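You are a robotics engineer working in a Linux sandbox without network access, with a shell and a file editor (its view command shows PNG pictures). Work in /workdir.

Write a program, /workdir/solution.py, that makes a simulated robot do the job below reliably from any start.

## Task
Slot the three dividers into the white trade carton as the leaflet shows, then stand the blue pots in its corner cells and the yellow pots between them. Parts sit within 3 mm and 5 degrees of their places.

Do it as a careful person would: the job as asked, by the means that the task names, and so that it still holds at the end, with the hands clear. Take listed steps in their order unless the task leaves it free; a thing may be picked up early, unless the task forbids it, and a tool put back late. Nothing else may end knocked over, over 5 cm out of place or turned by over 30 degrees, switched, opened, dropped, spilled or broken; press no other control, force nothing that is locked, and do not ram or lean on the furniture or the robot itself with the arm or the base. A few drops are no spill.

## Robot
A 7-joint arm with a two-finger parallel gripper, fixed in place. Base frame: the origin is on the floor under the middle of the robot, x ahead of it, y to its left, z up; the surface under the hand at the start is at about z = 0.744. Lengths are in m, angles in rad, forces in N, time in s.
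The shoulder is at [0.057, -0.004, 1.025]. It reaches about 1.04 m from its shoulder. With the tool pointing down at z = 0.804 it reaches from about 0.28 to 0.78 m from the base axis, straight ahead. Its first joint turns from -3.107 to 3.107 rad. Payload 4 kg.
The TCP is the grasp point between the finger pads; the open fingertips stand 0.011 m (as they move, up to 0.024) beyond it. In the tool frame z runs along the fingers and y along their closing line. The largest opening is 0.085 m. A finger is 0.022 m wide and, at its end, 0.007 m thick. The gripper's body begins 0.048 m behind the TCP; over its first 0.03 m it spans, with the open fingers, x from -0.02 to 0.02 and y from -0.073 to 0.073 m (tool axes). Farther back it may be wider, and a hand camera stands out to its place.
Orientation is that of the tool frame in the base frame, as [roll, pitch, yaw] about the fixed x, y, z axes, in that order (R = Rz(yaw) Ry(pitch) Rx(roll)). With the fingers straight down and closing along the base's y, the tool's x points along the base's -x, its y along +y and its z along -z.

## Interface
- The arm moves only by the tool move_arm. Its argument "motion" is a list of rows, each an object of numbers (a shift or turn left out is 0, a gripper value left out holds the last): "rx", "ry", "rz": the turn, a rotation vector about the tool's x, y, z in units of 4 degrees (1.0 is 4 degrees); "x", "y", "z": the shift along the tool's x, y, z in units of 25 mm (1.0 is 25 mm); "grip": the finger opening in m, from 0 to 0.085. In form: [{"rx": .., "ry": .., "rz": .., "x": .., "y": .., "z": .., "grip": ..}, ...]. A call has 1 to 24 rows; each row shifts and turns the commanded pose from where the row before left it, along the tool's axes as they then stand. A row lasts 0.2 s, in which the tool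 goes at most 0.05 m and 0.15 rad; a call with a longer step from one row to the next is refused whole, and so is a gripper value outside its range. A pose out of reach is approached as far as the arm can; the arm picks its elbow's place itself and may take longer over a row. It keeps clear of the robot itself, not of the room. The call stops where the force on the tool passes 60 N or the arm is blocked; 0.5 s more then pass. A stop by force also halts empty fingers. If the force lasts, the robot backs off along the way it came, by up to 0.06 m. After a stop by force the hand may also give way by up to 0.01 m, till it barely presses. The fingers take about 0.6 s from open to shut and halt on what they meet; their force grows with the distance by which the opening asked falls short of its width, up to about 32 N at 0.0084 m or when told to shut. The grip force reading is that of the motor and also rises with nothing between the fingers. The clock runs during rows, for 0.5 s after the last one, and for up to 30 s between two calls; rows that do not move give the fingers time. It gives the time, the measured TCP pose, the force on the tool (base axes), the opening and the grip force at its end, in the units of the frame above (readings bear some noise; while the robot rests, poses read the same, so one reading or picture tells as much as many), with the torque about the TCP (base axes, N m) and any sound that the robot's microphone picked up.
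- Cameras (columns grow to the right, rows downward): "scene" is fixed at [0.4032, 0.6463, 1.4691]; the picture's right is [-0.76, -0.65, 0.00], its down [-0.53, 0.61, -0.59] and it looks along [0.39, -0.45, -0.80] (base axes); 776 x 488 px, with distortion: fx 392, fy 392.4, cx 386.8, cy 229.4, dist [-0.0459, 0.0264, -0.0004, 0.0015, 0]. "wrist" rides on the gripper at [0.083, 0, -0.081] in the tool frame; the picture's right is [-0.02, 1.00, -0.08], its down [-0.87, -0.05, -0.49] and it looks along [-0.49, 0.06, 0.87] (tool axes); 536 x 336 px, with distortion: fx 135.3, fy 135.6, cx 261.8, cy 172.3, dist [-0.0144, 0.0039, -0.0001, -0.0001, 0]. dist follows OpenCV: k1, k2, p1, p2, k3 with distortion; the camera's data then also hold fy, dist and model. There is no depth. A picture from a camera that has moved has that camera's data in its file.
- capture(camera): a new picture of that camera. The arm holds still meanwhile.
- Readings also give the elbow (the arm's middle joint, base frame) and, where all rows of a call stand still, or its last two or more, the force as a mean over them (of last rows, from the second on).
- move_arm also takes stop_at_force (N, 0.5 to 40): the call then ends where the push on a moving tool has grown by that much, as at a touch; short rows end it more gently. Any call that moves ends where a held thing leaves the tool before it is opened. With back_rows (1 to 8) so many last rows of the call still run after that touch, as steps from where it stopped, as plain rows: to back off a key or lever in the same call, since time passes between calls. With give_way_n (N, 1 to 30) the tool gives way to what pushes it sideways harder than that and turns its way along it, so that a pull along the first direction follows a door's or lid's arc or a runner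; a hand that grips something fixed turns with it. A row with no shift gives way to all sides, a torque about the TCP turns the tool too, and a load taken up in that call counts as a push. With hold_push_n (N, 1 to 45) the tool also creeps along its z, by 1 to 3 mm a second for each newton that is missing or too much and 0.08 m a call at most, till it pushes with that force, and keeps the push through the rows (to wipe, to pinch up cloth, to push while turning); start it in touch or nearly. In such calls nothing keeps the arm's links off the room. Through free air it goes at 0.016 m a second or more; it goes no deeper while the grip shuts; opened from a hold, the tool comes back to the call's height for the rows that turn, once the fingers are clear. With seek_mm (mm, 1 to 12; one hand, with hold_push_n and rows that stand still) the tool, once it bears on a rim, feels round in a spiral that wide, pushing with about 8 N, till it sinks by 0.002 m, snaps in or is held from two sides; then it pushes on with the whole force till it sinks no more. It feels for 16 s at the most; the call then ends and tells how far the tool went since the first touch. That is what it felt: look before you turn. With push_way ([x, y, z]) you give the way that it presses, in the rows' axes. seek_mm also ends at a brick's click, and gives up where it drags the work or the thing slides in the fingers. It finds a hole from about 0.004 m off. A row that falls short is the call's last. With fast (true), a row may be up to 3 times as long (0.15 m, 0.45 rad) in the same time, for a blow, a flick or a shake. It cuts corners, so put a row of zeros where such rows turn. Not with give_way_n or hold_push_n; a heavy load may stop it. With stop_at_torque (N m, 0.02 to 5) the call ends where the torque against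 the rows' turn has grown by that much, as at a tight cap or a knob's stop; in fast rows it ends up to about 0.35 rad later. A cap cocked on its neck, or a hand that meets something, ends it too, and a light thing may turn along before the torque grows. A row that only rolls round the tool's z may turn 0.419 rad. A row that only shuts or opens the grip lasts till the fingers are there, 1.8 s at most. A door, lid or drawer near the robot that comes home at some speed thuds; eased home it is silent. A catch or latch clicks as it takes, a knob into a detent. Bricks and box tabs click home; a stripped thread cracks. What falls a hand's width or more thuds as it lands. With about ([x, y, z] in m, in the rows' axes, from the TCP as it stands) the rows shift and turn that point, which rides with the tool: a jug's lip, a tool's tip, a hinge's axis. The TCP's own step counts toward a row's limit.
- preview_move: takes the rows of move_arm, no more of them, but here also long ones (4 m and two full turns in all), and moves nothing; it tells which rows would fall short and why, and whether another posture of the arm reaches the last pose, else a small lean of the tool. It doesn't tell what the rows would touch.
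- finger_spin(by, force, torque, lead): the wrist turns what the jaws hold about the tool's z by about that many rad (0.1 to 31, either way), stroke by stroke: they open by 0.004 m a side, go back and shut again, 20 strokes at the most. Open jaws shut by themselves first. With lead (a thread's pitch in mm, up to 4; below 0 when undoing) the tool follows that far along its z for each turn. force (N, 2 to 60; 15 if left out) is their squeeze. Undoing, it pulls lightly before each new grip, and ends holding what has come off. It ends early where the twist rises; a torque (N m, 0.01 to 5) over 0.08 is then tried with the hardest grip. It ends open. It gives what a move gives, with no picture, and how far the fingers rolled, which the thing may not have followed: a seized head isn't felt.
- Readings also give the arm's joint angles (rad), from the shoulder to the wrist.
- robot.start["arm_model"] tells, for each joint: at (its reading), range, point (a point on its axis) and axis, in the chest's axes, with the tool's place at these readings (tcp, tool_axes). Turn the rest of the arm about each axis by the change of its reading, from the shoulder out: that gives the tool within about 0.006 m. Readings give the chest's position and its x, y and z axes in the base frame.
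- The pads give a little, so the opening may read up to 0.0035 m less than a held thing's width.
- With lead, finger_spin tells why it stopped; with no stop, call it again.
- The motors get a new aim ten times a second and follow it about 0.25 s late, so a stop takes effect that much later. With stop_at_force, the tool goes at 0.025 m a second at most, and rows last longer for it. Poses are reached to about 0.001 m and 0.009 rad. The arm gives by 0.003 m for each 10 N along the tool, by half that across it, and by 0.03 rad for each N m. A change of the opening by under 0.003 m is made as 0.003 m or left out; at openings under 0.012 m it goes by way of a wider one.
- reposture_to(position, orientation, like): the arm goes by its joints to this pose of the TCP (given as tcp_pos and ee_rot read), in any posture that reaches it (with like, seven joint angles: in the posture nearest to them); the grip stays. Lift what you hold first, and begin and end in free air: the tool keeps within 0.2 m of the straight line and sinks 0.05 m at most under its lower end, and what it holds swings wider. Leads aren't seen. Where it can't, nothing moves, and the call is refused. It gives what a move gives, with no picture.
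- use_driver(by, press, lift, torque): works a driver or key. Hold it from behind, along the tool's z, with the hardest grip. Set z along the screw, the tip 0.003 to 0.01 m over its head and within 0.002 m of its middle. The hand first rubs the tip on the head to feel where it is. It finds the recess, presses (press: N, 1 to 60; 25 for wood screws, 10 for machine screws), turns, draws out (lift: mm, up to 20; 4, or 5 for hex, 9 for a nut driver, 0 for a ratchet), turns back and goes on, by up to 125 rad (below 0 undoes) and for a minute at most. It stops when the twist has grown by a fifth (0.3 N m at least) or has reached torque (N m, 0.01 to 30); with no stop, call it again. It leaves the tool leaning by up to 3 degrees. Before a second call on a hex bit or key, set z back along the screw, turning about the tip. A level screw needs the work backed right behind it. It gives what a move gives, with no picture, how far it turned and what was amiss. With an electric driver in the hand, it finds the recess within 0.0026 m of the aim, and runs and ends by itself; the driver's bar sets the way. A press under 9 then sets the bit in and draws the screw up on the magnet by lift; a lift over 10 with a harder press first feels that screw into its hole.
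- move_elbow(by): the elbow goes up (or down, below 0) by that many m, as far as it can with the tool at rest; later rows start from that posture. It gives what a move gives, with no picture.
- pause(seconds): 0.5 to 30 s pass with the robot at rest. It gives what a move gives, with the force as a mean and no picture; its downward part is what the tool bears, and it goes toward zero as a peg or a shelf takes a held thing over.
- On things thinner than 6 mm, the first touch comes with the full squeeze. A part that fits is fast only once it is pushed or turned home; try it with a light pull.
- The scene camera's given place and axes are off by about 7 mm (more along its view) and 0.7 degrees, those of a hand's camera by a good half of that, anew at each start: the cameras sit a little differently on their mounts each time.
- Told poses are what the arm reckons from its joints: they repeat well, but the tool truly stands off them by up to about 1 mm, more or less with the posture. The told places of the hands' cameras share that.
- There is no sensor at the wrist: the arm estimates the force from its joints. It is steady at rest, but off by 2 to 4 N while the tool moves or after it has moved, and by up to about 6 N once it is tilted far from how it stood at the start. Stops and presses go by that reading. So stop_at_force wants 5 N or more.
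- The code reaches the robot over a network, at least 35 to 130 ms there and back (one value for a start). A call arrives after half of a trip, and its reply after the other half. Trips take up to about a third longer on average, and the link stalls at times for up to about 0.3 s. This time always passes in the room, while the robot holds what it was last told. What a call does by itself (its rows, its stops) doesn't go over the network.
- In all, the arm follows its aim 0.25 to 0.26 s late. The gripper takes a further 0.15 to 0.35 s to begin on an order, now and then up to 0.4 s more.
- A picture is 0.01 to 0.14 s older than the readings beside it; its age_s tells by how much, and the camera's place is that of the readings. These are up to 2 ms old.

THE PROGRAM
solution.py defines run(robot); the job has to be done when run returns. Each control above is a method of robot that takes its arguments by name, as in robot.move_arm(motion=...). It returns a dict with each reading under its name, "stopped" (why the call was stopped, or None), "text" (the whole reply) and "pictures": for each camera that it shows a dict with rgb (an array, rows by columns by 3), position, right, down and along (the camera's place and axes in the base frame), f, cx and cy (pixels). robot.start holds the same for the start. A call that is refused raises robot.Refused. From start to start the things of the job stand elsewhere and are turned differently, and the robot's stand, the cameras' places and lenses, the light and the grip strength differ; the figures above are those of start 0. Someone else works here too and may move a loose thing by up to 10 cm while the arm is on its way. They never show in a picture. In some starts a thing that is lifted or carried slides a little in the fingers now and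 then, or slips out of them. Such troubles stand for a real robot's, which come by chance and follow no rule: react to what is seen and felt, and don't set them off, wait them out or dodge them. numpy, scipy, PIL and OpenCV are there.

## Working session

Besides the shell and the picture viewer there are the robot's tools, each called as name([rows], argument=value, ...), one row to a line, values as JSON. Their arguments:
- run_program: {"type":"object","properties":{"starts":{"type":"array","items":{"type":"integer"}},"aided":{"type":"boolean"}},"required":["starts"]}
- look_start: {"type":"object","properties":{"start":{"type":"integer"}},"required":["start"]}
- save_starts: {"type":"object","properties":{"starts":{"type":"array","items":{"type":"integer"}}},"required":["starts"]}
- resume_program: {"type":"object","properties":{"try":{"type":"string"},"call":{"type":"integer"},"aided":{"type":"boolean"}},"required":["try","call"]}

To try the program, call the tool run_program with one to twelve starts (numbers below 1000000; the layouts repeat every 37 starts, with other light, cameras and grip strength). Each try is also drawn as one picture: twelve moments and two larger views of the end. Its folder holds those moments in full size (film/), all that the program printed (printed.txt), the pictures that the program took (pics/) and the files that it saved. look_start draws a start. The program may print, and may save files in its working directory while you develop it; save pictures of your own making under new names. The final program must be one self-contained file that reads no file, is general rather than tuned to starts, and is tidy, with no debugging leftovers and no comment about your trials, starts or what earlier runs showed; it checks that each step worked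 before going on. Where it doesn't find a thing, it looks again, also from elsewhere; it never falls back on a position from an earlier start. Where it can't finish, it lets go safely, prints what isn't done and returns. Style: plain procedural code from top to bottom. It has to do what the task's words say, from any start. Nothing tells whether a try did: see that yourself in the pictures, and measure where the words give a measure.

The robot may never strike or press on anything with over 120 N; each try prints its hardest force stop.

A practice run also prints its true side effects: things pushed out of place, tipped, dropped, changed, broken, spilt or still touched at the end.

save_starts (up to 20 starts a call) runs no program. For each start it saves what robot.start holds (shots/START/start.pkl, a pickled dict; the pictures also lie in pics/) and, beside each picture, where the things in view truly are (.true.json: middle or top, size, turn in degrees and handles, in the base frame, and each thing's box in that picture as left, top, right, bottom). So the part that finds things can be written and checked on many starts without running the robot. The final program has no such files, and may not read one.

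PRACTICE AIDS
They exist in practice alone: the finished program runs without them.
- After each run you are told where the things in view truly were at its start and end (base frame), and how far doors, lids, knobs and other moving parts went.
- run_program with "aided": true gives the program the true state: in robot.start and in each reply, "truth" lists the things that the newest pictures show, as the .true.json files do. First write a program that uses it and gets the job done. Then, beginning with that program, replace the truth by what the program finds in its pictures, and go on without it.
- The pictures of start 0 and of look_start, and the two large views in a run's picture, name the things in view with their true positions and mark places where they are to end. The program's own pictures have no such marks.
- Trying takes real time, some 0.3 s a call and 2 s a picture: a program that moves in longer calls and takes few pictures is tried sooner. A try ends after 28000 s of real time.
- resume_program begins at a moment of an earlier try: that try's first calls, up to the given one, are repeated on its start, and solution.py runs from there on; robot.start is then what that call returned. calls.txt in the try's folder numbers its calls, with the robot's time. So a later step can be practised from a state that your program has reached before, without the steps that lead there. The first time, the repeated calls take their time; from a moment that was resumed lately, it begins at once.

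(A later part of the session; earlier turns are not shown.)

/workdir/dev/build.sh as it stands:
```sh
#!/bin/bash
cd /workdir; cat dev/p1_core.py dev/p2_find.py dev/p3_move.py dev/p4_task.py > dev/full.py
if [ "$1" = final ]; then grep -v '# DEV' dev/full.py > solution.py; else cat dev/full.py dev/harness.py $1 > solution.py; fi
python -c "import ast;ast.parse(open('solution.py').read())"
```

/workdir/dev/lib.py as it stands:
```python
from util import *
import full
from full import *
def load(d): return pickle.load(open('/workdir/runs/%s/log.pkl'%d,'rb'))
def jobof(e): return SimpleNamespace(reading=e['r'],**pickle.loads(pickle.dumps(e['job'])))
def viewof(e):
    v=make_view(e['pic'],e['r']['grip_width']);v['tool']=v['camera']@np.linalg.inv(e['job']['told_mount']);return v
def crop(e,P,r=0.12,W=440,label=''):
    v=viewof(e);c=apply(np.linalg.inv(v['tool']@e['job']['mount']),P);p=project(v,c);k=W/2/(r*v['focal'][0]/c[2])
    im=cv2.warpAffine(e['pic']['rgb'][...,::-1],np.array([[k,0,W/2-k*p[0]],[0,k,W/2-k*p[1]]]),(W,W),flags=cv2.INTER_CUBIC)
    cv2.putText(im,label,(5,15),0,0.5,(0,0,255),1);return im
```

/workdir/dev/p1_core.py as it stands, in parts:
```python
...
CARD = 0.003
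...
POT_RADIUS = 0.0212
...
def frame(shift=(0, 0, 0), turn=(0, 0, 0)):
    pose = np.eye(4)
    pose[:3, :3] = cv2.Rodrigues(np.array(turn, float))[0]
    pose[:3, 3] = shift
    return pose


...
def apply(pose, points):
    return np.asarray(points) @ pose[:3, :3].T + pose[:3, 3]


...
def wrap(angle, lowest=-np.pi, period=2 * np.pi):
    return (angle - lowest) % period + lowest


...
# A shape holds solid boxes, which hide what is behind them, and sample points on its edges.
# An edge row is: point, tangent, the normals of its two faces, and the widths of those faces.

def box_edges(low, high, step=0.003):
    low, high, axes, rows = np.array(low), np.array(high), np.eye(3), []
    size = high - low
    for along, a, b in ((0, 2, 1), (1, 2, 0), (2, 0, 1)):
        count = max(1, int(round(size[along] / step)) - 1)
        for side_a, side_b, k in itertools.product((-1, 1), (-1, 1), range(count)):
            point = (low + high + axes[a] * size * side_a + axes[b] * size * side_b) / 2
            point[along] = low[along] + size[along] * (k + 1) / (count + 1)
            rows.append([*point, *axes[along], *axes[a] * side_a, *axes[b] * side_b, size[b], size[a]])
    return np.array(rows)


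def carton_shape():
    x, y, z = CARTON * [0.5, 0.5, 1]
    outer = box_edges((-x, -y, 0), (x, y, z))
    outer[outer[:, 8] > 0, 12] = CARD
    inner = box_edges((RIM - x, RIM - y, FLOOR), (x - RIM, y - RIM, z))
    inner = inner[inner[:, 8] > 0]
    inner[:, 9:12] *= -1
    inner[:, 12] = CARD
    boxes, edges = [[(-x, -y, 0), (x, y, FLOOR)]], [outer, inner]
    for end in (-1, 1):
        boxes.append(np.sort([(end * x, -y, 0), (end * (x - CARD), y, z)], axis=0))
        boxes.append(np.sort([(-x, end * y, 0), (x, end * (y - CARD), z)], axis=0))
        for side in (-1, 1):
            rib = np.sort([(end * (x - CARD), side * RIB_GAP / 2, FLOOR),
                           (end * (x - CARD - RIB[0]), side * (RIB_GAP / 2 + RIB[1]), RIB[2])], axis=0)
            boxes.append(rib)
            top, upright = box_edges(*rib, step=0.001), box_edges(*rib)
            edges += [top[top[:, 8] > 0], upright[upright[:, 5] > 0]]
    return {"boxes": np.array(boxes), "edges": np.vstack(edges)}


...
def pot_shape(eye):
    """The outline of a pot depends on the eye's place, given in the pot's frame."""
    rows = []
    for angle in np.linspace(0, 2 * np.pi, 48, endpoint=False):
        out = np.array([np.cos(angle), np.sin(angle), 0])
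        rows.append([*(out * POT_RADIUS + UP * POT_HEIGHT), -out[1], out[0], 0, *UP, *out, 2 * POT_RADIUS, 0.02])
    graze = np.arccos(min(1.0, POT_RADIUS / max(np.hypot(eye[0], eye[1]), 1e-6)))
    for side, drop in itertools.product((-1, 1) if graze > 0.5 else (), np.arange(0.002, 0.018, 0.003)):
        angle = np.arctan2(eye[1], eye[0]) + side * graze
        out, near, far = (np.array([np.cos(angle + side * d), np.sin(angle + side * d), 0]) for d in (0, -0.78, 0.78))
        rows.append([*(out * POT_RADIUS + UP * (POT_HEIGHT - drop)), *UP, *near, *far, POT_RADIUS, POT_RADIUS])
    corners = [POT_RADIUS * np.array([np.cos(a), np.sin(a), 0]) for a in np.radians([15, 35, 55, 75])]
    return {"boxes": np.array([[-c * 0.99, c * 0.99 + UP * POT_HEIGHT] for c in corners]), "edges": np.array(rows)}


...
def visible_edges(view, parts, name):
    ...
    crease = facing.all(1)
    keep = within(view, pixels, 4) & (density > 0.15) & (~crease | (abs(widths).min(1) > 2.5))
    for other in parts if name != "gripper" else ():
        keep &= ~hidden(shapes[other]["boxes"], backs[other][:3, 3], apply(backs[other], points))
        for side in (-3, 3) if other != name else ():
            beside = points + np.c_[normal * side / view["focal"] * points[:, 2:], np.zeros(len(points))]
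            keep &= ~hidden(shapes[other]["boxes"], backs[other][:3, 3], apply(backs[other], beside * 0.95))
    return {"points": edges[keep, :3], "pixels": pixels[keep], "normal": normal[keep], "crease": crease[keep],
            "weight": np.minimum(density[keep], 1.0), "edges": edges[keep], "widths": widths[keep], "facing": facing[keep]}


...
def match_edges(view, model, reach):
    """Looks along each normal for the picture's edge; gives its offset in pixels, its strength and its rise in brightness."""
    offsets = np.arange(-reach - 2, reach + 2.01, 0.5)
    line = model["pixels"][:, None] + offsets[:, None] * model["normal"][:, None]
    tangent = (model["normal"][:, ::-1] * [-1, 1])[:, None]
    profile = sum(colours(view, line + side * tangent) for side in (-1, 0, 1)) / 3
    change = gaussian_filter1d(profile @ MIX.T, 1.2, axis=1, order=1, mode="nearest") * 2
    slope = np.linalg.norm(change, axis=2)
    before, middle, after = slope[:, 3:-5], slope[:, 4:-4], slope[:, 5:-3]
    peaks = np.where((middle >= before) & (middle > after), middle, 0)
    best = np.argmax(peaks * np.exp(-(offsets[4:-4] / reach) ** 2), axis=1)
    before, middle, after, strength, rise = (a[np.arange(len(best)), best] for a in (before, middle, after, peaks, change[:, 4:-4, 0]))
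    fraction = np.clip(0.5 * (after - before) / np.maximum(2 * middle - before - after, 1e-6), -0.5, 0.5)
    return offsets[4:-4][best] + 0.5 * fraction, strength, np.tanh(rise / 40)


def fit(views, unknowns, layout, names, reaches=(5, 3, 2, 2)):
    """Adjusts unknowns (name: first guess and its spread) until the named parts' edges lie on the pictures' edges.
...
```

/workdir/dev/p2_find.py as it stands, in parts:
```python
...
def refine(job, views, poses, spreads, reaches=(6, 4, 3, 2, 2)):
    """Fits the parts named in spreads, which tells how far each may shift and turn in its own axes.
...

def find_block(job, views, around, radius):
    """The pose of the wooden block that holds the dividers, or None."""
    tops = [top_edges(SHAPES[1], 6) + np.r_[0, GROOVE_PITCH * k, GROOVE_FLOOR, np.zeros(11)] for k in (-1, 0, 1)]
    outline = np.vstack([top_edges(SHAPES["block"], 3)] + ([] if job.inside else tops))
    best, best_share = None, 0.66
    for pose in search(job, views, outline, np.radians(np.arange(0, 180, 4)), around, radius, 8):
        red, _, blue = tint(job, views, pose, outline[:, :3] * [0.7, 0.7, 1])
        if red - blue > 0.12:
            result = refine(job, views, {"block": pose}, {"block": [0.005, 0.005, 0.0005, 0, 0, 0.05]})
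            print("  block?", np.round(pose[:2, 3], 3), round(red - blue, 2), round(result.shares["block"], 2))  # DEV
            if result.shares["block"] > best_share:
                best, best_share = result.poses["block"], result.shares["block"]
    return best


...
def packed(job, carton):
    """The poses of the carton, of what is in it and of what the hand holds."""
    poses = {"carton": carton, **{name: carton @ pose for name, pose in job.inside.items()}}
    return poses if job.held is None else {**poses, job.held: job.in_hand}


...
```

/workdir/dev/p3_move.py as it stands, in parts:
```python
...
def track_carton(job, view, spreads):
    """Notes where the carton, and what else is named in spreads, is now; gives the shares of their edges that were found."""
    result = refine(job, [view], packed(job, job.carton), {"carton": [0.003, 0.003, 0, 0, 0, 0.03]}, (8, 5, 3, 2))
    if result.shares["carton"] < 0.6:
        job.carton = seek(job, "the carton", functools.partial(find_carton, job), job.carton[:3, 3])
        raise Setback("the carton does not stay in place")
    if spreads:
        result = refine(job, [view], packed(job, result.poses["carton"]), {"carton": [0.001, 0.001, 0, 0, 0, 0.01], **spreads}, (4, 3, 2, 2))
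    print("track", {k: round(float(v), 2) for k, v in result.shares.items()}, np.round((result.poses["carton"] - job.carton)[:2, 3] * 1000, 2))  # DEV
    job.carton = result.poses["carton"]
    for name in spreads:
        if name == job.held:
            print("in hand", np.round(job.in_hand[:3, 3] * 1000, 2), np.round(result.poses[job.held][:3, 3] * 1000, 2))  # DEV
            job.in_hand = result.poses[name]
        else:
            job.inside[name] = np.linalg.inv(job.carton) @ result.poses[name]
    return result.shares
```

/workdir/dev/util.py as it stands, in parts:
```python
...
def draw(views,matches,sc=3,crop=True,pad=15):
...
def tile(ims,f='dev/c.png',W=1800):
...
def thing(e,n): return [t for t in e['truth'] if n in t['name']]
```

run_program(starts=[19,7,6,29,36,13,2,4], aided=true)

```text
start 19: the program ran to its end; ended at 407 s after 240 calls; force stops 0; side effects: tc pot5 is still touched; picture: runs/010_start19/film.png
truly, at the start (base frame, m): white trade carton middle [0.614, 0.212, 0.768], turned -24.0 degrees; long divider middle [0.676, 0.439, 0.773], turned 119.0 degrees; short divider middle [0.642, 0.42, 0.773], turned 119.0 degrees; short divider middle [0.608, 0.401, 0.773], turned 119.0 degrees; blue tab pot middle [0.631, 0.021, 0.781], turned -116.0 degrees; blue tab pot middle [0.704, -0.037, 0.781], turned -42.0 degrees; blue tab pot middle [0.715, -0.12, 0.781], turned -4.0 degrees; blue tab pot middle [0.624, -0.06, 0.781], turned 63.0 degrees; yellow sleeve pot middle [0.697, 0.024, 0.781], turned -2.0 degrees; yellow sleeve pot middle [0.633, -0.138, 0.781], turned -133.0 degrees; green knob middle [0.556, -0.296, 0.759], turned 95.0 degrees; black comb middle [0.524, -0.41, 0.758], turned -175.0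 degrees; comb board middle [0.564, -0.382, 0.748], turned -85.0 degrees; yellow clamp strip middle [0.607, -0.403, 0.761], turned -175.0 degrees; grid bar middle [0.691, -0.371, 0.763], turned -82.0 degrees; grid bar middle [0.735, -0.365, 0.763], turned -82.0 degrees
truly, at the end (base frame, m): white trade carton middle [0.615, 0.215, 0.768], turned -24.0 degrees; long divider middle [0.615, 0.215, 0.769], turned 156.0 degrees; short divider middle [0.639, 0.204, 0.769], turned 66.0 degrees; short divider middle [0.592, 0.225, 0.769], turned 65.0 degrees; blue tab pot middle [0.631, 0.021, 0.781], turned -116.0 degrees; blue tab pot middle [0.704, -0.037, 0.781], turned -42.0 degrees; blue tab pot middle [0.624, -0.06, 0.781], turned 63.0 degrees; yellow sleeve pot middle [0.624, 0.238, 0.781], turned -32.0 degrees; yellow sleeve pot middle [0.608, 0.182, 0.892], turned -103.0 degrees; divider block middle [0.642, 0.42, 0.749], turned -60.0 degrees; grey pot tray middle [0.669, -0.051, 0.747], turned -85.0 degrees; trade pack leaflet middle [0.957, 0.112, 0.872], turned -85.0 degrees
truly, parts that move: bag sealer arm turns from 0 (shut) to 108 (open) degrees: 108 at the start, 108 to 108 on the way, 108 at the end

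start 7: the program ran to its end; ended at 417 s after 201 calls; force stops 0; side effects: tc short1 is still touched; picture: runs/010_start7/film.png
truly, at the start (base frame, m): white trade carton middle [0.641, 0.005, 0.768], turned 7.0 degrees; long divider middle [0.67, 0.218, 0.773], turned 68.0 degrees; short divider middle [0.635, 0.232, 0.773], turned 68.0 degrees; short divider middle [0.601, 0.245, 0.773], turned 68.0 degrees; blue tab pot middle [0.55, -0.155, 0.781], turned 72.0 degrees; blue tab pot middle [0.623, -0.251, 0.781], turned 118.0 degrees; blue tab pot middle [0.61, -0.314, 0.781], turned -109.0 degrees; blue tab pot middle [0.542, -0.233, 0.781], turned -96.0 degrees; yellow sleeve pot middle [0.642, -0.149, 0.781], turned 83.0 degrees; yellow sleeve pot middle [0.537, -0.306, 0.781], turned -98.0 degrees; divider block middle [0.635, 0.232, 0.75], turned -112.0 degrees
truly, at the end (base frame, m): white trade carton middle [0.642, 0.011, 0.768], turned 9.0 degrees; long divider middle [0.642, 0.01, 0.769], turned 9.0 degrees; short divider middle [0.617, 0.007, 0.769], turned 98.0 degrees; short divider middle [0.666, 0.015, 0.8], turned 99.0 degrees; blue tab pot middle [0.55, -0.155, 0.781], turned 72.0 degrees; blue tab pot middle [0.623, -0.251, 0.781], turned 118.0 degrees; blue tab pot middle [0.61, -0.314, 0.781], turned -109.0 degrees; blue tab pot middle [0.542, -0.233, 0.781], turned -96.0 degrees; yellow sleeve pot middle [0.642, -0.149, 0.781], turned 83.0 degrees; yellow sleeve pot middle [0.537, -0.306, 0.781], turned -98.0 degrees; divider block middle [0.635, 0.231, 0.75], turned -112.0 degrees; grey pot tray middle [0.588, -0.235, 0.748], turned -97.0 degrees; trade pack leaflet middle [0.884, -0.171, 0.874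], turned -99.0 degrees; bag sealer leaflet middle [0.947, 0.304, 0.874], turned -102.0 degrees; new heater bar middle [0.638, 0.419, 0.764], turned -86.0 degrees; spares board middle [0.635, 0.452, 0.751], turned -86.0 degrees

start 6: the program ran to its end; ended at 574 s after 348 calls; force stops 0; side effects: none; picture: runs/010_start6/film.png
truly, at the start (base frame, m): white trade carton middle [0.636, 0.353, 0.761], turned -55.0 degrees; long divider middle [0.504, 0.553, 0.766], turned 116.0 degrees; short divider middle [0.47, 0.537, 0.766], turned 116.0 degrees; short divider middle [0.437, 0.52, 0.766], turned 116.0 degrees; blue tab pot middle [0.514, 0.177, 0.774], turned -23.0 degrees; blue tab pot middle [0.624, 0.118, 0.774], turned -106.0 degrees; blue tab pot middle [0.647, 0.052, 0.774], turned -85.0 degrees; blue tab pot middle [0.54, 0.103, 0.774], turned 177.0 degrees; yellow sleeve pot middle [0.591, 0.203, 0.774], turned -176.0 degrees; yellow sleeve pot middle [0.562, 0.025, 0.774], turned -42.0 degrees; divider block middle [0.47, 0.537, 0.744], turned -64.0 degrees
truly, at the end (base frame, m): white trade carton middle [0.635, 0.355, 0.761], turned -55.0 degrees; long divider middle [0.635, 0.356, 0.762], turned 125.0 degrees; short divider middle [0.649, 0.335, 0.762], turned 35.0 degrees; short divider middle [0.622, 0.376, 0.762], turned 34.0 degrees; blue tab pot middle [0.685, 0.328, 0.774], turned -33.0 degrees; blue tab pot middle [0.627, 0.409, 0.774], turned -107.0 degrees; blue tab pot middle [0.644, 0.3, 0.774], turned -76.0 degrees; blue tab pot middle [0.587, 0.382, 0.774], turned 178.0 degrees; yellow sleeve pot middle [0.656, 0.369, 0.774], turned 174.0 degrees; yellow sleeve pot middle [0.616, 0.342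, 0.774], turned -32.0 degrees; grey pot tray middle [0.58, 0.11, 0.741], turned -74.0 degrees; divider block middle [0.47, 0.537, 0.744], turned -64.0 degrees; trade pack leaflet middle [0.859, 0.274, 0.867], turned -74.0 degrees
truly, parts that move: bag sealer arm turns from 0 (shut) to 108 (open) degrees: 108 at the start, 108 to 108 on the way, 108 at the end

start 29: the program ran to its end; ended at 567 s after 358 calls; force stops 0; side effects: none; picture: runs/010_start29/film.png
truly, at the start (base frame, m): white trade carton middle [0.517, 0.197, 0.768], turned -169.0 degrees; long divider middle [0.569, 0.391, 0.773], turned 108.0 degrees; short divider middle [0.531, 0.378, 0.773], turned 108.0 degrees; short divider middle [0.493, 0.366, 0.773], turned 108.0 degrees; blue tab pot middle [0.49, 0.043, 0.782], turned 68.0 degrees; blue tab pot middle [0.595, -0.02, 0.782], turned -136.0 degrees; blue tab pot middle [0.627, -0.092, 0.782], turned -76.0 degrees; blue tab pot middle [0.508, -0.053, 0.782], turned -58.0 degrees; yellow sleeve pot middle [0.551, 0.077, 0.782], turned -54.0 degrees; yellow sleeve pot middle [0.529, -0.118, 0.782], turned -150.0 degrees; green knob middle [0.417, -0.299, 0.758], turned 108.0 degrees; grid bar middle [0.561, -0.348, 0.76], turned -62.0 degrees; yellow clamp strip middle [0.486, -0.388, 0.761], turned -162.0 degrees; grid bar middle [0.595, -0.329, 0.76], turned -62.0 degrees; grid bar middle [0.63, -0.311, 0.76], turned -62.0 degrees; comb board middle [0.442, -0.378, 0.748], turned -72.0 degrees
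truly, at the end (base frame, m): white trade carton middle [0.519, 0.198, 0.768], turned -169.0 degrees; long divider middle [0.519, 0.198, 0.769], turned 11.0 degrees; short divider middle [0.493, 0.193, 0.769], turned 101.0 degrees; short divider middle [0.545, 0.203, 0.769], turned 105.0 degrees; blue tab pot middle [0.471, 0.162, 0.782], turned 55.0 degrees; blue tab pot middle [0.575, 0.182, 0.782], turned -139.0 degrees; blue tab pot middle [0.561, 0.233, 0.782], turned -80.0 degrees; blue tab pot middle [0.462, 0.213, 0.782], turned -62.0 degrees; yellow sleeve pot middle [0.524, 0.172, 0.782], turned -68.0 degrees; yellow sleeve pot middle [0.514, 0.225, 0.782], turned -155.0 degrees; divider block middle [0.531, 0.378, 0.749], turned -72.0 degrees; trade pack leaflet middle [0.793, 0.124, 0.872], turned -82.0 degrees; grey pot tray middle [0.549, -0.025, 0.747], turned -67.0 degrees; new heater bar middle [0.478, 0.546, 0.759], turned -83.0 degrees; spares board middle [0.475, 0.576, 0.748], turned -83.0 degrees

start 36: the program ran to its end; ended at 628 s after 411 calls; force stops 0; side effects: none; picture: runs/010_start36/film.png
truly, at the start (base frame, m): white trade carton middle [0.585, 0.366, 0.759], turned -82.0 degrees; long divider middle [0.464, 0.594, 0.764], turned 113.0 degrees; short divider middle [0.429, 0.58, 0.764], turned 113.0 degrees; short divider middle [0.394, 0.565, 0.764], turned 113.0 degrees; blue tab pot middle [0.587, 0.192, 0.772], turned -6.0 degrees; blue tab pot middle [0.695, 0.189, 0.772], turned -53.0 degrees; blue tab pot middle [0.736, 0.12, 0.772], turned -142.0 degrees; blue tab pot middle [0.621, 0.14, 0.772], turned 125.0 degrees; yellow sleeve pot middle [0.647, 0.238, 0.772], turned 50.0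 degrees; yellow sleeve pot middle [0.65, 0.08, 0.772], turned 106.0 degrees; green knob middle [0.542, -0.135, 0.75], turned 98.0 degrees; black comb middle [0.522, -0.248, 0.748], turned -172.0 degrees; comb board middle [0.555, -0.219, 0.739], turned -82.0 degrees; yellow clamp strip middle [0.594, -0.238, 0.752], turned -172.0 degrees; grid bar middle [0.705, -0.101, 0.753], turned -112.0 degrees
truly, at the end (base frame, m): white trade carton middle [0.584, 0.366, 0.759], turned -81.0 degrees; long divider middle [0.584, 0.365, 0.76], turned 99.0 degrees; short divider middle [0.588, 0.341, 0.76], turned -171.0 degrees; short divider middle [0.58, 0.39, 0.76], turned -170.0 degrees; blue tab pot middle [0.601, 0.42, 0.772], turned -41.0 degrees; blue tab pot middle [0.553, 0.41, 0.772], turned -78.0 degrees; blue tab pot middle [0.618, 0.322, 0.772], turned -164.0 degrees; blue tab pot middle [0.568, 0.313, 0.772], turned 99.0 degrees; yellow sleeve pot middle [0.56, 0.361, 0.772], turned 15.0 degrees; yellow sleeve pot middle [0.608, 0.372, 0.772], turned 90.0 degrees; grey pot tray middle [0.662, 0.16, 0.738], turned -61.0 degrees; divider block middle [0.429, 0.58, 0.741], turned -67.0 degrees; trade pack leaflet middle [0.865, 0.318, 0.865], turned -68.0 degrees; new heater bar middle [0.496, 0.737, 0.752], turned -96.0 degrees; spares board middle [0.499, 0.766, 0.74], turned -96.0 degrees

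start 13: the program ran to its end; ended at 543 s after 355 calls; force stops 0; side effects: none; picture: runs/010_start13/film.png
truly, at the start (base frame, m): white trade carton middle [0.647, 0.296, 0.761], turned -69.0 degrees; long divider middle [0.623, 0.508, 0.766], turned 89.0 degrees; short divider middle [0.584, 0.509, 0.766], turned 89.0 degrees; short divider middle [0.546, 0.509, 0.766], turned 89.0 degrees; blue tab pot middle [0.547, 0.123, 0.775], turned -87.0 degrees; blue tab pot middle [0.633, 0.049, 0.775], turned -134.0 degrees; blue tab pot middle [0.653, -0.035, 0.775], turned -101.0 degrees; blue tab pot middle [0.561, 0.048, 0.775], turned 159.0 degrees; yellow sleeve pot middle [0.639, 0.139, 0.775], turned -53.0 degrees; yellow sleeve pot middle [0.563, -0.039, 0.775], turned 161.0 degrees; grey pot tray middle [0.602, 0.049, 0.74], turned -82.0 degrees
truly, at the end (base frame, m): white trade carton middle [0.649, 0.296, 0.761], turned -70.0 degrees; long divider middle [0.649, 0.297, 0.762], turned 110.0 degrees; short divider middle [0.658, 0.273, 0.762], turned 21.0 degrees; short divider middle [0.64, 0.321, 0.762], turned 24.0 degrees; blue tab pot middle [0.691, 0.257, 0.775], turned -102.0 degrees; blue tab pot middle [0.644, 0.238, 0.775], turned -128.0 degrees; blue tab pot middle [0.607, 0.331, 0.775], turned -96.0 degrees; blue tab pot middle [0.654, 0.354, 0.775], turned 155.0 degrees; yellow sleeve pot middle [0.673, 0.306, 0.775], turned -68.0 degrees; yellow sleeve pot middle [0.625, 0.289, 0.775], turned 167.0 degrees; trade pack leaflet middle [0.855, 0.23, 0.866], turned -75.0 degrees; divider block middle [0.584, 0.509, 0.743], turned -91.0 degrees; grey pot tray middle [0.603, 0.049, 0.74], turned -82.0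 degrees; spares board middle [0.463, 0.671, 0.742], turned -41.0 degrees; bag sealer leaflet middle [0.782, 0.68, 0.866], turned -77.0 degrees

start 2: the program ran to its end; ended at 515 s after 325 calls; force stops 0; side effects: none; picture: runs/010_start2/film.png
truly, at the start (base frame, m): white trade carton middle [0.66, 0.041, 0.778], turned -98.0 degrees; long divider middle [0.671, 0.224, 0.783], turned 51.0 degrees; short divider middle [0.641, 0.248, 0.783], turned -130.0 degrees; short divider middle [0.61, 0.272, 0.783], turned 51.0 degrees; blue tab pot middle [0.529, -0.082, 0.791], turned -142.0 degrees; blue tab pot middle [0.602, -0.176, 0.791], turned 62.0 degrees; blue tab pot middle [0.605, -0.273, 0.791], turned -109.0 degrees; blue tab pot middle [0.522, -0.184, 0.791], turned 119.0 degrees; yellow sleeve pot middle [0.594, -0.102, 0.791], turned -148.0 degrees; yellow sleeve pot middle [0.524, -0.255, 0.791], turned -9.0 degrees; divider block middle [0.641, 0.248, 0.759], turned -129.0 degrees
truly, at the end (base frame, m): white trade carton middle [0.661, 0.041, 0.778], turned -98.0 degrees; long divider middle [0.661, 0.04, 0.779], turned 82.0 degrees; short divider middle [0.657, 0.015, 0.779], turned 171.0 degrees; short divider middle [0.664, 0.066, 0.779], turned -8.0 degrees; blue tab pot middle [0.693, 0.088, 0.791], turned -165.0 degrees; blue tab pot middle [0.642, 0.095, 0.791], turned 49.0 degrees; blue tab pot middle [0.679, -0.014, 0.791], turned -112.0 degrees; blue tab pot middle [0.629, -0.006, 0.791], turned 116.0 degrees; yellow sleeve pot middle [0.685, 0.038, 0.791], turned -140.0 degrees; yellow sleeve pot middle [0.636, 0.045, 0.791], turned -12.0 degrees; divider block middle [0.641, 0.248, 0.759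], turned -129.0 degrees; grey pot tray middle [0.562, -0.18, 0.756], turned -93.0 degrees; trade pack leaflet middle [0.892, -0.191, 0.882], turned -105.0 degrees; new heater bar middle [0.738, 0.435, 0.771], turned -119.0 degrees
truly, parts that move: bag sealer arm turns from 0 (shut) to 108 (open) degrees: 108 at the start, 108 to 108 on the way, 108 at the end

start 4: the program ran to its end; ended at 531 s after 334 calls; force stops 0; side effects: none; picture: runs/010_start4/film.png
truly, at the start (base frame, m): white trade carton middle [0.672, 0.115, 0.76], turned -111.0 degrees; long divider middle [0.669, 0.33, 0.765], turned 96.0 degrees; short divider middle [0.63, 0.326, 0.765], turned 96.0 degrees; short divider middle [0.591, 0.322, 0.765], turned 96.0 degrees; blue tab pot middle [0.613, -0.026, 0.773], turned -7.0 degrees; blue tab pot middle [0.642, -0.132, 0.773], turned 77.0 degrees; blue tab pot middle [0.615, -0.207, 0.774], turned -50.0 degrees; blue tab pot middle [0.583, -0.115, 0.773], turned 101.0 degrees; yellow sleeve pot middle [0.672, -0.072, 0.774], turned -9.0 degrees; yellow sleeve pot middle [0.544, -0.182, 0.774], turned -75.0 degrees; grey pot tray middle [0.611, -0.123, 0.738], turned -110.0 degrees; green knob middle [0.398, -0.364, 0.75], turned 81.0 degrees; trade pack leaflet middle [0.892, -0.06, 0.864], turned -100.0 degrees; grid bar middle [0.578, -0.418, 0.754], turned -80.0 degrees; grid bar middle [0.62, -0.411, 0.754], turned -80.0 degrees; grid bar middle [0.534, -0.426, 0.754], turned -80.0 degrees
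truly, at the end (base frame, m): white trade carton middle [0.671, 0.116, 0.76], turned -111.0 degrees; long divider middle [0.672, 0.117, 0.761], turned 69.0 degrees; short divider middle [0.662, 0.092, 0.761], turned 159.0 degrees; short divider middle [0.68, 0.141, 0.761], turned 161.0 degrees; blue tab pot middle [0.677, 0.059, 0.773], turned -43.0 degrees; blue tab pot middle [0.629, 0.077, 0.773], turned 71.0 degrees; blue tab pot middle [0.664, 0.175, 0.773], turned -67.0 degrees; blue tab pot middle [0.713, 0.156, 0.773], turned 75.0 degrees; yellow sleeve pot middle [0.695, 0.108, 0.773], turned -45.0 degrees; yellow sleeve pot middle [0.647, 0.125, 0.773], turned -90.0 degrees; divider block middle [0.631, 0.326, 0.741], turned -84.0 degrees; grey pot tray middle [0.611, -0.123, 0.738], turned -110.0 degrees; trade pack leaflet middle [0.892, -0.06, 0.864], turned -100.0 degrees; new heater bar middle [0.721, 0.488, 0.752], turned -89.0 degrees; spares board middle [0.72, 0.518, 0.74], turned -89.0 degrees; bag sealer leaflet middle [0.961, 0.396, 0.864], turned -103.0 degrees
```

```bash
cd /workdir; python dev/ev.py 010; for k in rough stock proud; do echo $k; grep -h "^$k" runs/010_*/printed.txt | sed "s/$k//" | python -c "
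import sys,re
print(' |'.join(re.sub(r'-?\d+\.\d+(e-?\d+)?',lambda m:'%.2g'%float(m[0]),l.strip()) for l in sys.stdin)[:1100])"; done
```

```text
010_start13 9: l1.0 s1.0/1d s1.1/4d b0.6 b2.0 b4.2 b2.0 y1.3 y1.7 ['542.8']
      SETBACK ((1, 0.5),) the pot is off the middle of its cell
010_start19 5: l0.0 s0.8/0d s0.6/-1d y1.5 y10.2/z109 ['406.5']
      SETBACK ((0, 0.5),) the carton does not stay in place
      SETBACK ((0, 0.5),) the carton does not stay in place
      SETBACK ((0, 0.5),) the carton does not stay in place
      SETBACK ((0, 0.5),) the carton does not stay in place
      SETBACK ((0, 0.5),) the carton does not stay in place
      SETBACK ((0, 0.5),) the carton does not stay in place
      CRASH Traceback (most recent call last):
010_start2 9: l1.0 s0.6/-1d s0.8/0d b0.9 b1.0 b0.5 b0.9 y1.7 y0.7 ['514.9']
010_start29 9: l0.0 s0.1/0d s0.1/4d b1.1 b1.0 b5.1 b0.9 y0.1 y1.0 ['567.3']
      SETBACK ((1, 0.5),) the pot is off the middle of its cell
010_start36 9: l1.0 s0.3/0d s0.7/1d b0.7 b2.1 b2.1 b0.9 y1.3 y2.2 ['627.7']
      SETBACK ((0, 0.5),) the pot is off the middle of its cell
      SETBACK ((1, 0.5),) the pot is off the middle of its cell
      SETBACK ((1, 0.5),) the carton does not stay in place
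      SETBACK ((1, 0.5),) the pot is off the middle of its cell
      SETBACK ((1, 0.5),) the carton does not stay in place
010_start4 9: l1.4 s0.3/0d/T2 s0.9/2d b0.6 b0.6 b2.1 b1.2 y1.3 y0.3 ['530.4']
010_start6 9: l1.0 s0.3/0d s1.4/-1d b1.6 b0.6 b1.0 b0.9 y0.8 y1.7 ['573.9']
010_start7 3: l1.0 s0.6/-1d s0.4/0d/T24/z14 ['416.9']
      SETBACK (2,) the divider does not go in
      SETBACK (2,) the divider does not go in
      SETBACK (2,) the divider does not go in
      SETBACK (2,) the divider does not go in
      SETBACK (2,) the divider does not go in
      SETBACK (2,) the divider does not go in
      CRASH Traceback (most recent call last):
rough
1.5 6.9 |6.4 1.5 |1.4 16 |16 1.5 |1.4 17 |17 1.4 |1.6 7 |6.7 1.6 |1.6 14 |14 1.6 |1.7 16 |16 1.6 |1.3 5.9 |5.9 1.4 |1.2 17 |17 1.3 |1.4 19 |19 1.6 |1.9 5.1 |5.2 1.9 |1.8 20 |20 1.8 |1.9 23 |23 1.9 |1.1 5.2 |5.2 1.1 |1.1 16 |16 1.1 |0.99 14 |14 1 |3.3 7.8 |8.1 3.3 |3.4 21 |21 3.4 |3.2 20 |20 3.2 |1.6 4.4 |4.4 1.6 |1.5 13 |13 1.6 |1.4 13 |13 1.5 |1.9 5.5 |5.6 1.9 |1.8 23 |22 1.9 |1.9 26 |26 2
stock
{0: 0.88, 1: 0.78, 2: 0.68} |{1: 0.8, 2: 0.83} |{2: 0.43} |{0: 0.35, 1: 0.64, 2: 0.82} |{1: 0.72, 2: 0.83} |{2: 0.44} |{0: 0.84, 1: 0.81, 2: 0.86} |{1: 0.73, 2: 0.85} |{2: 0.6} |{0: 0.81, 1: 0.82, 2: 0.85} |{1: 0.72, 2: 0.87} |{2: 0.83} |{0: 0.61, 1: 0.4, 2: 0.76} |{1: 0.38, 2: 0.79} |{2: 0.82} |{0: 0.58, 1: 0.65, 2: 0.87} |{1: 0.81, 2: 0.9} |{2: 0.89} |{0: 0.83, 1: 0.82, 2: 0.7} |{1: 0.72, 2: 0.6} |{2: 0.66} |{0: 0.84, 1: 0.84, 2: 0.79} |{1: 0.8, 2: 0.78} |{2: 0.69}
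proud
-0.00042 |-0.00012 |-2.2e-05 |-0.00051 |-0.00051 |-0.00061 |-5.7e-06 |0.00029 |-5.7e-06 |0.00027 |0.00027 |0.00027 |0.0011 |0.0011 |0.00087 |0.0012 |0.0012 |0.0011 |0.0014 |0.0011 |0.0011 |0.00066 |0.00046 |0.00066 |0.00027 |0.00047 |0.00057 |-0.00032 |-0.00012
```

```bash
cd /workdir; F='grep -v -e pot? -e carton? -e block? -e rough'; for s in 29 13; do $F runs/010_start$s/printed.txt | sed 's/np.float64//g' | tail -16 | head -13 | cut -c1-120; done; echo; $F runs/010_start19/printed.txt | grep -B7 -m1 SETBACK | cut -c1-120;  $F runs/010_start7/printed.txt | grep -B9 -A7 -m1 SETBACK | sed 's/stopped in row//; s/the force on the tool changed by as much as was asked; the commanded pose now lies on the r.\?/F/' | cut -c1-110
cat > dev/t10.py <<'E'
from lib import *
ims=[]
for a in sys.argv[1:]:
    d,ks=a.split(':');L=load(d)
    for k in ks.split(','):
        e=L[int(k)];job=jobof(e);v=viewof(e)
        r=refine(job,[v],packed(job,job.carton),{'carton':[.003,.003,0,0,0,.03]},(8,5,3,2))
        c=thing(e,'carton')[0] if e['truth'] else None
        print(d,k,round(r.shares['carton'],2),np.round(fit.tally['carton'][1]),(r.poses['carton'][:2,3]-c['centre'][:2])*1000 if c else '',fit.sd['carton']*1000)
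        ims+=draw([v],fit.last,400/v['focal'][0],pad=20)
tile(ims)
E
python dev/t10.py 010_start29:-5,-4,-3,-2 010_start13:-4,-3 010_start19:-4
```

```text
[327] pic 83 stand_pot/hover t=530
track {'carton': 0.89} [-0.06  1.67]
[330] pic 84 stand_pot/hover t=534
track {'carton': 0.85} [ 0.29 -0.89]
left over -0.0017270566173650526
[339] pic 85 stand_pot/inspect/look_at t=546
track {'carton': 0.67, (1, 0.5): 0.79} [-2.75 -2.17]
inspect (1, 0.5) [ 3.94  0.63 -0.35] -0.2 0.79
left over -0.0005481717706976585
SETBACK ((1, 0.5),) the pot is off the middle of its cell
[356] pic 86 stand_pot/inspect/look_at t=566
track {'carton': 0.7, (1, 0.5): 0.83} [ 0.6  -0.07]
inspect (1, 0.5) [-0.7   0.15 -0.32] -0.1 0.83
[324] pic 80 stand_pot/hover t=506
track {'carton': 0.64} [-3.15 -1.5 ]
[327] pic 81 stand_pot/hover t=510
track {'carton': 0.62} [0.03 0.44]
left over -0.0011601056507800633
[336] pic 82 stand_pot/inspect/look_at t=522
track {'carton': 0.75, (1, 0.5): 0.64} [ 3.95 -1.49]
inspect (1, 0.5) [ 3.16  2.55 -0.36] 0.0 0.64
left over -0.0002571990073870767
SETBACK ((1, 0.5),) the pot is off the middle of its cell
[353] pic 83 stand_pot/inspect/look_at t=541
track {'carton': 0.76, (1, 0.5): 0.62} [-0.13 -0.01]
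inspect (1, 0.5) [-0.33  0.36 -0.28] 0.0 0.62

[188] pic 50 stand_pot/take_pot/seek/look_at t=337
[190] pic 51 stand_pot/take_pot/seek/look_at t=340
[193] pic 52 stand_pot/take_pot t=343
pre {(0, 0.5): np.float64(0.7367576472502884)} [ 0.42 -0.79 -0.18]
[201] pic 53 stand_pot/hover t=354
[203] pic 54 stand_pot/hover/track_carton/seek/look_at t=359
[205] pic 55 stand_pot/hover/track_carton/seek/look_at t=362
SETBACK ((0, 0.5),) the carton does not stay in place
[123] pic 36 slot_divider/take_divider t=222
pre {'block': np.float64(0.962221394210572)} [ 0.6  -0.77  0.  ]
[132] pic 37 slot_divider/hover t=234
track {'carton': 0.81, 2: 0.66} [-0.25  0.92]
in hand [ 0.64  0.   49.45] [7.300e-01 1.000e-02 4.928e+01]
[135] pic 38 slot_divider/hover t=238
track {'carton': 0.78} [0.78 0.03]
[140] STOP slot_divider/move  7: F [0.2, 0.9, 1.6] [-0.15, 0.16, -0.16] 0.0029 [-0.253, 0.984, -0.59, 1.138, 0
left over 0.03535951717780217
SETBACK (2,) the divider does not go in
[144] pic 39 slot_divider/hover t=265
track {'carton': 0.81, 2: 0.53} [0.42 0.96]
in hand [7.300e-01 1.000e-02 4.928e+01] [-0.15  0.26 47.16]
[147] pic 40 slot_divider/hover t=268
track {'carton': 0.75} [ 0.28 -0.27]
[152] STOP slot_divider/move  5: F [0.2, 0.5, -0.5] [-0.13, 0.09, -0.36] 0.0029 [-0.251, 0.984, -0.592, 1.143,
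left over 0.03708416205296372
010_start29 -5 0.89 [ 97. 104.] [-1.21  1.11] [0.47 0.47 0.   0.   0.   3.31]
010_start29 -4 0.85 [ 97. 110.] [-0.92  0.22] [0.45 0.45 0.   0.   0.   2.86]
010_start29 -3 0.69 [72. 99.] [-3.44 -1.65] [0.43 0.48 0.   0.   0.   3.89]
010_start29 -2 0.72 [ 77. 102.] [-3.01 -2.  ] [0.44 0.44 0.   0.   0.   3.19]
010_start13 -4 0.62 [ 75. 117.] [-3.32 -0.47] [0.44 0.45 0.   0.   0.   3.07]
010_start13 -3 0.68 [112. 160.] [ 0.64 -1.91] [0.42 0.43 0.   0.   0.   2.05]
010_start19 -4 0.43 [ 63. 141.] [ 1.23 -2.96] [0.47 0.47 0.   0.   0.   3.63]
```

View /workdir/dev/c.png

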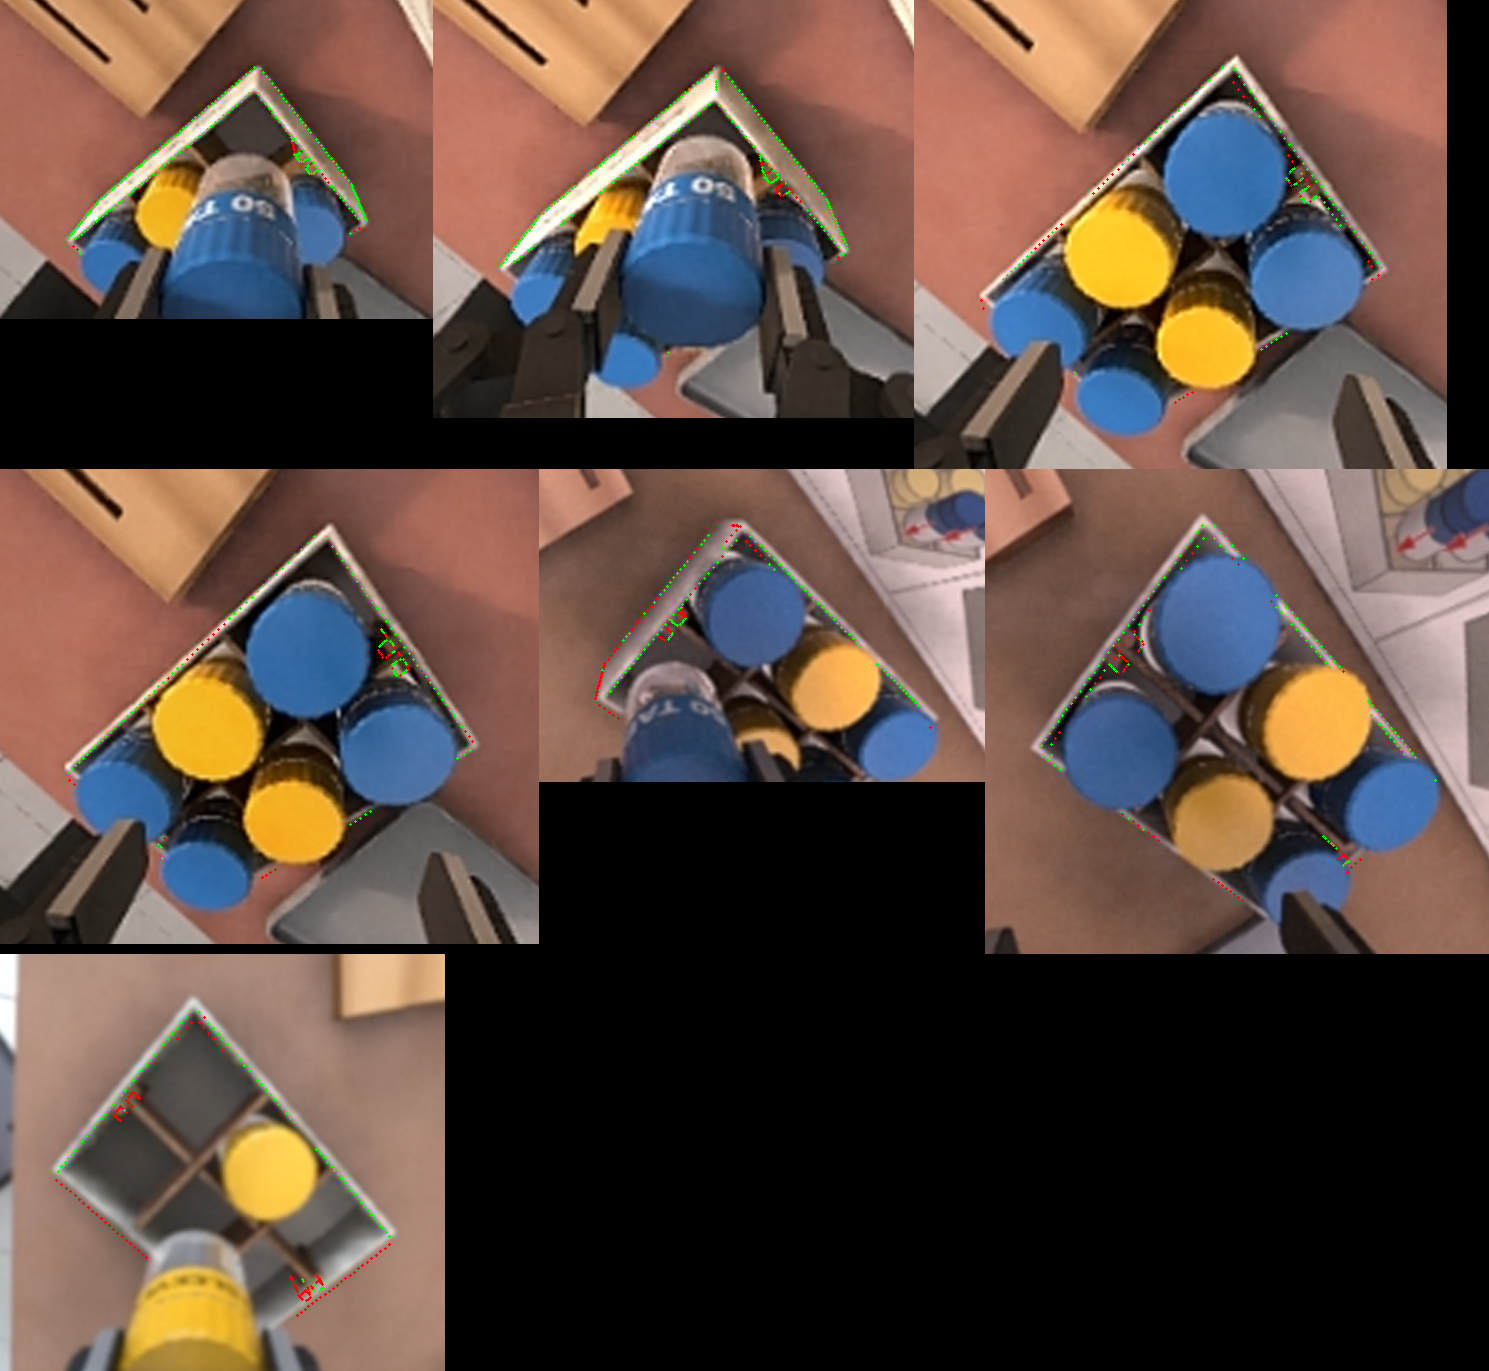

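```bash
cd /workdir; cat > dev/t11.py <<'E'
from lib import *
rng=np.random.default_rng(0);R=[];N=[]
t0=time.time()
for d in sorted(sum((glob.glob('runs/%s_*'%a) for a in sys.argv[1].split(',')),[])):
    L=load(d[5:])
    for k,e in enumerate(L):
        if not(e['tag'].endswith(('hover','inspect/look_at','hover/track_carton','slot_divider'))) or not thing(e,'carton'): continue
        job=jobof(e);v=viewof(e);c=thing(e,'carton')[0]
        C=job.carton.copy();C[:2,3]=c['centre'][:2];C=C@frame((*rng.normal(0,.002,2),0),(0,0,rng.normal(0,.015)))
        job.carton=C
        r=full.fit_carton(job,[v]) if hasattr(full,'fit_carton') else refine(job,[v],packed(job,C),{'carton':[.003,.003,0,0,0,.03]},(8,5,3,2))
        P=r.poses['carton']
        R.append([r.shares['carton'],np.linalg.norm(P[:2,3]-c['centre'][:2])*1000,abs(wrap(np.degrees(np.arctan2(P[1,0],P[0,0]))-c['yaw'],-90,180))]);N.append('%s:%d'%(d[5:],k))
R=np.array(R);print(len(R),time.time()-t0,'share',np.percentile(R[:,0],[0,1,5,50]),'err',np.percentile(R[:,1],[50,90,99,100]),'yaw',np.percentile(R[:,2],[90,99,100]),'bad',(R[:,1]>2.3).sum())
print([(N[i],*np.round(R[i],2).tolist()) for i in np.argsort(-R[:,1])[:6]]);print([(N[i],*np.round(R[i],2).tolist()) for i in np.argsort(R[:,0])[:5]])
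E
python dev/t11.py 010
python - <<'E'
s=open('dev/p1_core.py').read()
s=s.replace("the normals of its two faces, and the widths of those faces.","the normals of its two faces, the widths of those faces, and 1 if it is white.")
s=s.replace("size[b], size[a]])","size[b], size[a], 0])").replace("2 * POT_RADIUS, 0.02])","2 * POT_RADIUS, 0.02, 0])").replace("POT_RADIUS, POT_RADIUS])","POT_RADIUS, POT_RADIUS, 0])")
s=s.replace("    inner[:, 12] = CARD\n","    inner[:, 12] = CARD\n    outer[:, 14] = inner[:, 14] = 1\n")
s=s.replace('''"weight": np.minimum(density[keep], 1.0), "edges": edges[keep], "widths": widths[keep], "facing": facing[keep]}''','''"weight": np.minimum(density[keep], 1.0), "white": edges[keep, 14] > 0}''')
s=s.replace('''    best = np.argmax(peaks * np.exp(-(offsets[4:-4] / reach) ** 2), axis=1)
''','''    # Beyond a white part's edge the picture should get less blue.
    wrong_way = model["white"][:, None] & (profile[:, 6:-2, 2] > profile[:, 2:-6, 2])
    best = np.argmax(peaks * np.where(wrong_way, 0.1, 1) * np.exp(-(offsets[4:-4] / reach) ** 2), axis=1)
''')
open('dev/p1_core.py','w').write(s)
s=open('dev/p2_find.py').read()
s=s.replace("np.zeros(11)","np.zeros(12)")
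open('dev/p2_find.py','w').write(s)
E
dev/build.sh; python dev/t11.py 010
```

```text
229 8.93907117843628 share [0.31 0.44 0.64 0.87] err [0.79 1.71 3.68 5.65] yaw [0.55 0.96 1.28] bad 15
[('010_start4:42', 0.52, 5.65, 0.41), ('010_start36:82', 0.55, 3.75, 0.28), ('010_start29:85', 0.71, 3.72, 1.25), ('010_start29:86', 0.73, 3.6, 1.28), ('010_start19:60', 0.46, 3.58, 0.21), ('010_start13:80', 0.63, 3.37, 0.21)]
[('010_start19:66', 0.31, 2.76, 0.67), ('010_start19:63', 0.38, 2.47, 0.8), ('010_start19:69', 0.43, 3.24, 0.68), ('010_start19:60', 0.46, 3.58, 0.21), ('010_start19:53', 0.51, 2.3, 0.09)]
229 8.995500802993774 share [0.47 0.72 0.75 0.88] err [0.75 1.36 2.07 4.8 ] yaw [0.53 0.67 0.81] bad 2
[('010_start36:21', 0.47, 4.8, 0.26), ('010_start36:63', 0.84, 3.02, 0.54), ('010_start19:47', 0.91, 2.11, 0.26), ('010_start19:19', 0.92, 1.96, 0.13), ('010_start19:66', 0.9, 1.9, 0.07), ('010_start19:63', 0.93, 1.85, 0.2)]
[('010_start36:21', 0.47, 4.8, 0.26), ('010_start7:31', 0.71, 0.91, 0.02), ('010_start7:30', 0.72, 0.78, 0.0), ('010_start19:29', 0.72, 0.92, 0.05), ('010_start4:24', 0.73, 0.17, 0.13)]
```

```bash
cd /workdir; python - <<'E'
s=open('dev/p2_find.py').read()
s=s.replace('''def find_block(''','''def fit_carton(job, views):
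    """Fits the carton from its last known pose, both as if it had stayed and as if it had been nudged."""
    results = [refine(job, views, packed(job, job.carton), {"carton": [0.003, 0.003, 0, 0, 0, 0.03]}, reaches)
               for reaches in ((3, 2, 2), (8, 5, 3, 2), (14, 10, 6, 3, 2))]
    return max(results, key=lambda result: result.shares["carton"])


def find_block(''')
open('dev/p2_find.py','w').write(s)
s=open('dev/p3_move.py').read()
s=s.replace('''refine(job, [view], packed(job, job.carton), {"carton": [0.003, 0.003, 0, 0, 0, 0.03]}, (8, 5, 3, 2))''','fit_carton(job, [view])')
open('dev/p3_move.py','w').write(s)
E
dev/build.sh; python dev/t11.py 010
cat > dev/t12.py <<'E'
from lib import *
for d in sorted(glob.glob('runs/%s_*'%sys.argv[1])):
    L=load(d[5:]);o=[]
    for a,e in zip(L,L[1:]):
        if e['tag']==a['tag']=='slot_divider/hover' and e['n']-a['n']<=4:
            job=jobof(e);v=viewof(e)
            t=min([t for t in e['truth'] if t['name'].endswith('divider')],key=lambda t:np.linalg.norm(t['centre']-v['tool'][:3,3]))
            g=lambda h:apply(np.linalg.inv(v['tool']@h),t['centre'])*1000-[0,0,25*job.scale]
            o.append('%d x%+.1f>%+.1f z%+.1f>%+.1f T%d'%(job.held,g(a['job']['in_hand'])[0],g(job.in_hand)[0],g(a['job']['in_hand'])[2],g(job.in_hand)[2],t['tilt']))
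    print(d[9:],' | '.join(o[:5]))
E
python dev/t12.py 010
```

```text
229 25.271994590759277 share [0.71 0.72 0.76 0.88] err [0.75 1.36 1.94 3.02] yaw [0.53 0.67 0.8 ] bad 1
[('010_start36:63', 0.84, 3.02, 0.54), ('010_start19:47', 0.91, 2.11, 0.26), ('010_start19:19', 0.92, 1.96, 0.13), ('010_start19:66', 0.9, 1.9, 0.07), ('010_start19:63', 0.93, 1.85, 0.2), ('010_start19:20', 0.87, 1.75, 0.32)]
[('010_start7:31', 0.71, 0.91, 0.02), ('010_start19:29', 0.72, 0.92, 0.05), ('010_start7:30', 0.72, 0.78, 0.0), ('010_start4:24', 0.73, 0.16, 0.14), ('010_start7:20', 0.73, 0.62, 0.5)]
start13 0 x+0.4>+0.7 z+0.3>+0.2 T0 | 1 x+0.1>-0.0 z+0.8>+0.6 T0 | 2 x+0.0>-0.5 z+1.1>+0.3 T0
start19 0 x-0.0>+0.1 z+0.2>+1.7 T0 | 1 x+1.9>+1.7 z-0.2>-0.1 T0 | 2 x+1.9>+1.4 z+0.4>-0.1 T0
start2 0 x-0.8>-1.0 z+0.8>+0.3 T0 | 1 x-0.1>-0.5 z+1.2>+0.2 T0 | 2 x-0.3>-0.4 z+0.4>-0.2 T0
start29 0 x-0.9>-1.0 z+0.5>+0.2 T0 | 1 x-1.1>-0.7 z+0.2>+0.3 T0 | 2 x-0.5>-0.1 z+0.7>+0.5 T0
start36 0 x-1.7>-1.1 z+2.2>+1.9 T0 | 1 x-0.1>-0.1 z+2.0>+0.5 T0 | 2 x+0.7>+0.5 z+2.3>+1.1 T0
start4 0 x+0.5>+0.0 z+1.4>+2.4 T1 | 1 x-0.5>-0.6 z+1.3>+1.6 T0 | 2 x-0.6>-0.5 z+0.8>+1.2 T0
start6 0 x-0.3>-0.4 z+0.3>+0.1 T0 | 1 x-0.0>-0.5 z+1.1>+0.4 T1 | 2 x-0.4>-0.5 z+0.5>-0.3 T0
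start7 0 x-0.1>-0.5 z+1.1>+0.1 T1 | 1 x-0.9>+0.8 z-6.0>-4.6 T0 | 2 x-0.6>-0.5 z+0.3>+0.1 T0 | 2 x-1.3>-2.1 z+0.8>-1.3 T17 | 2 x-2.3>-2.8 z-4.0>-5.1 T21
```

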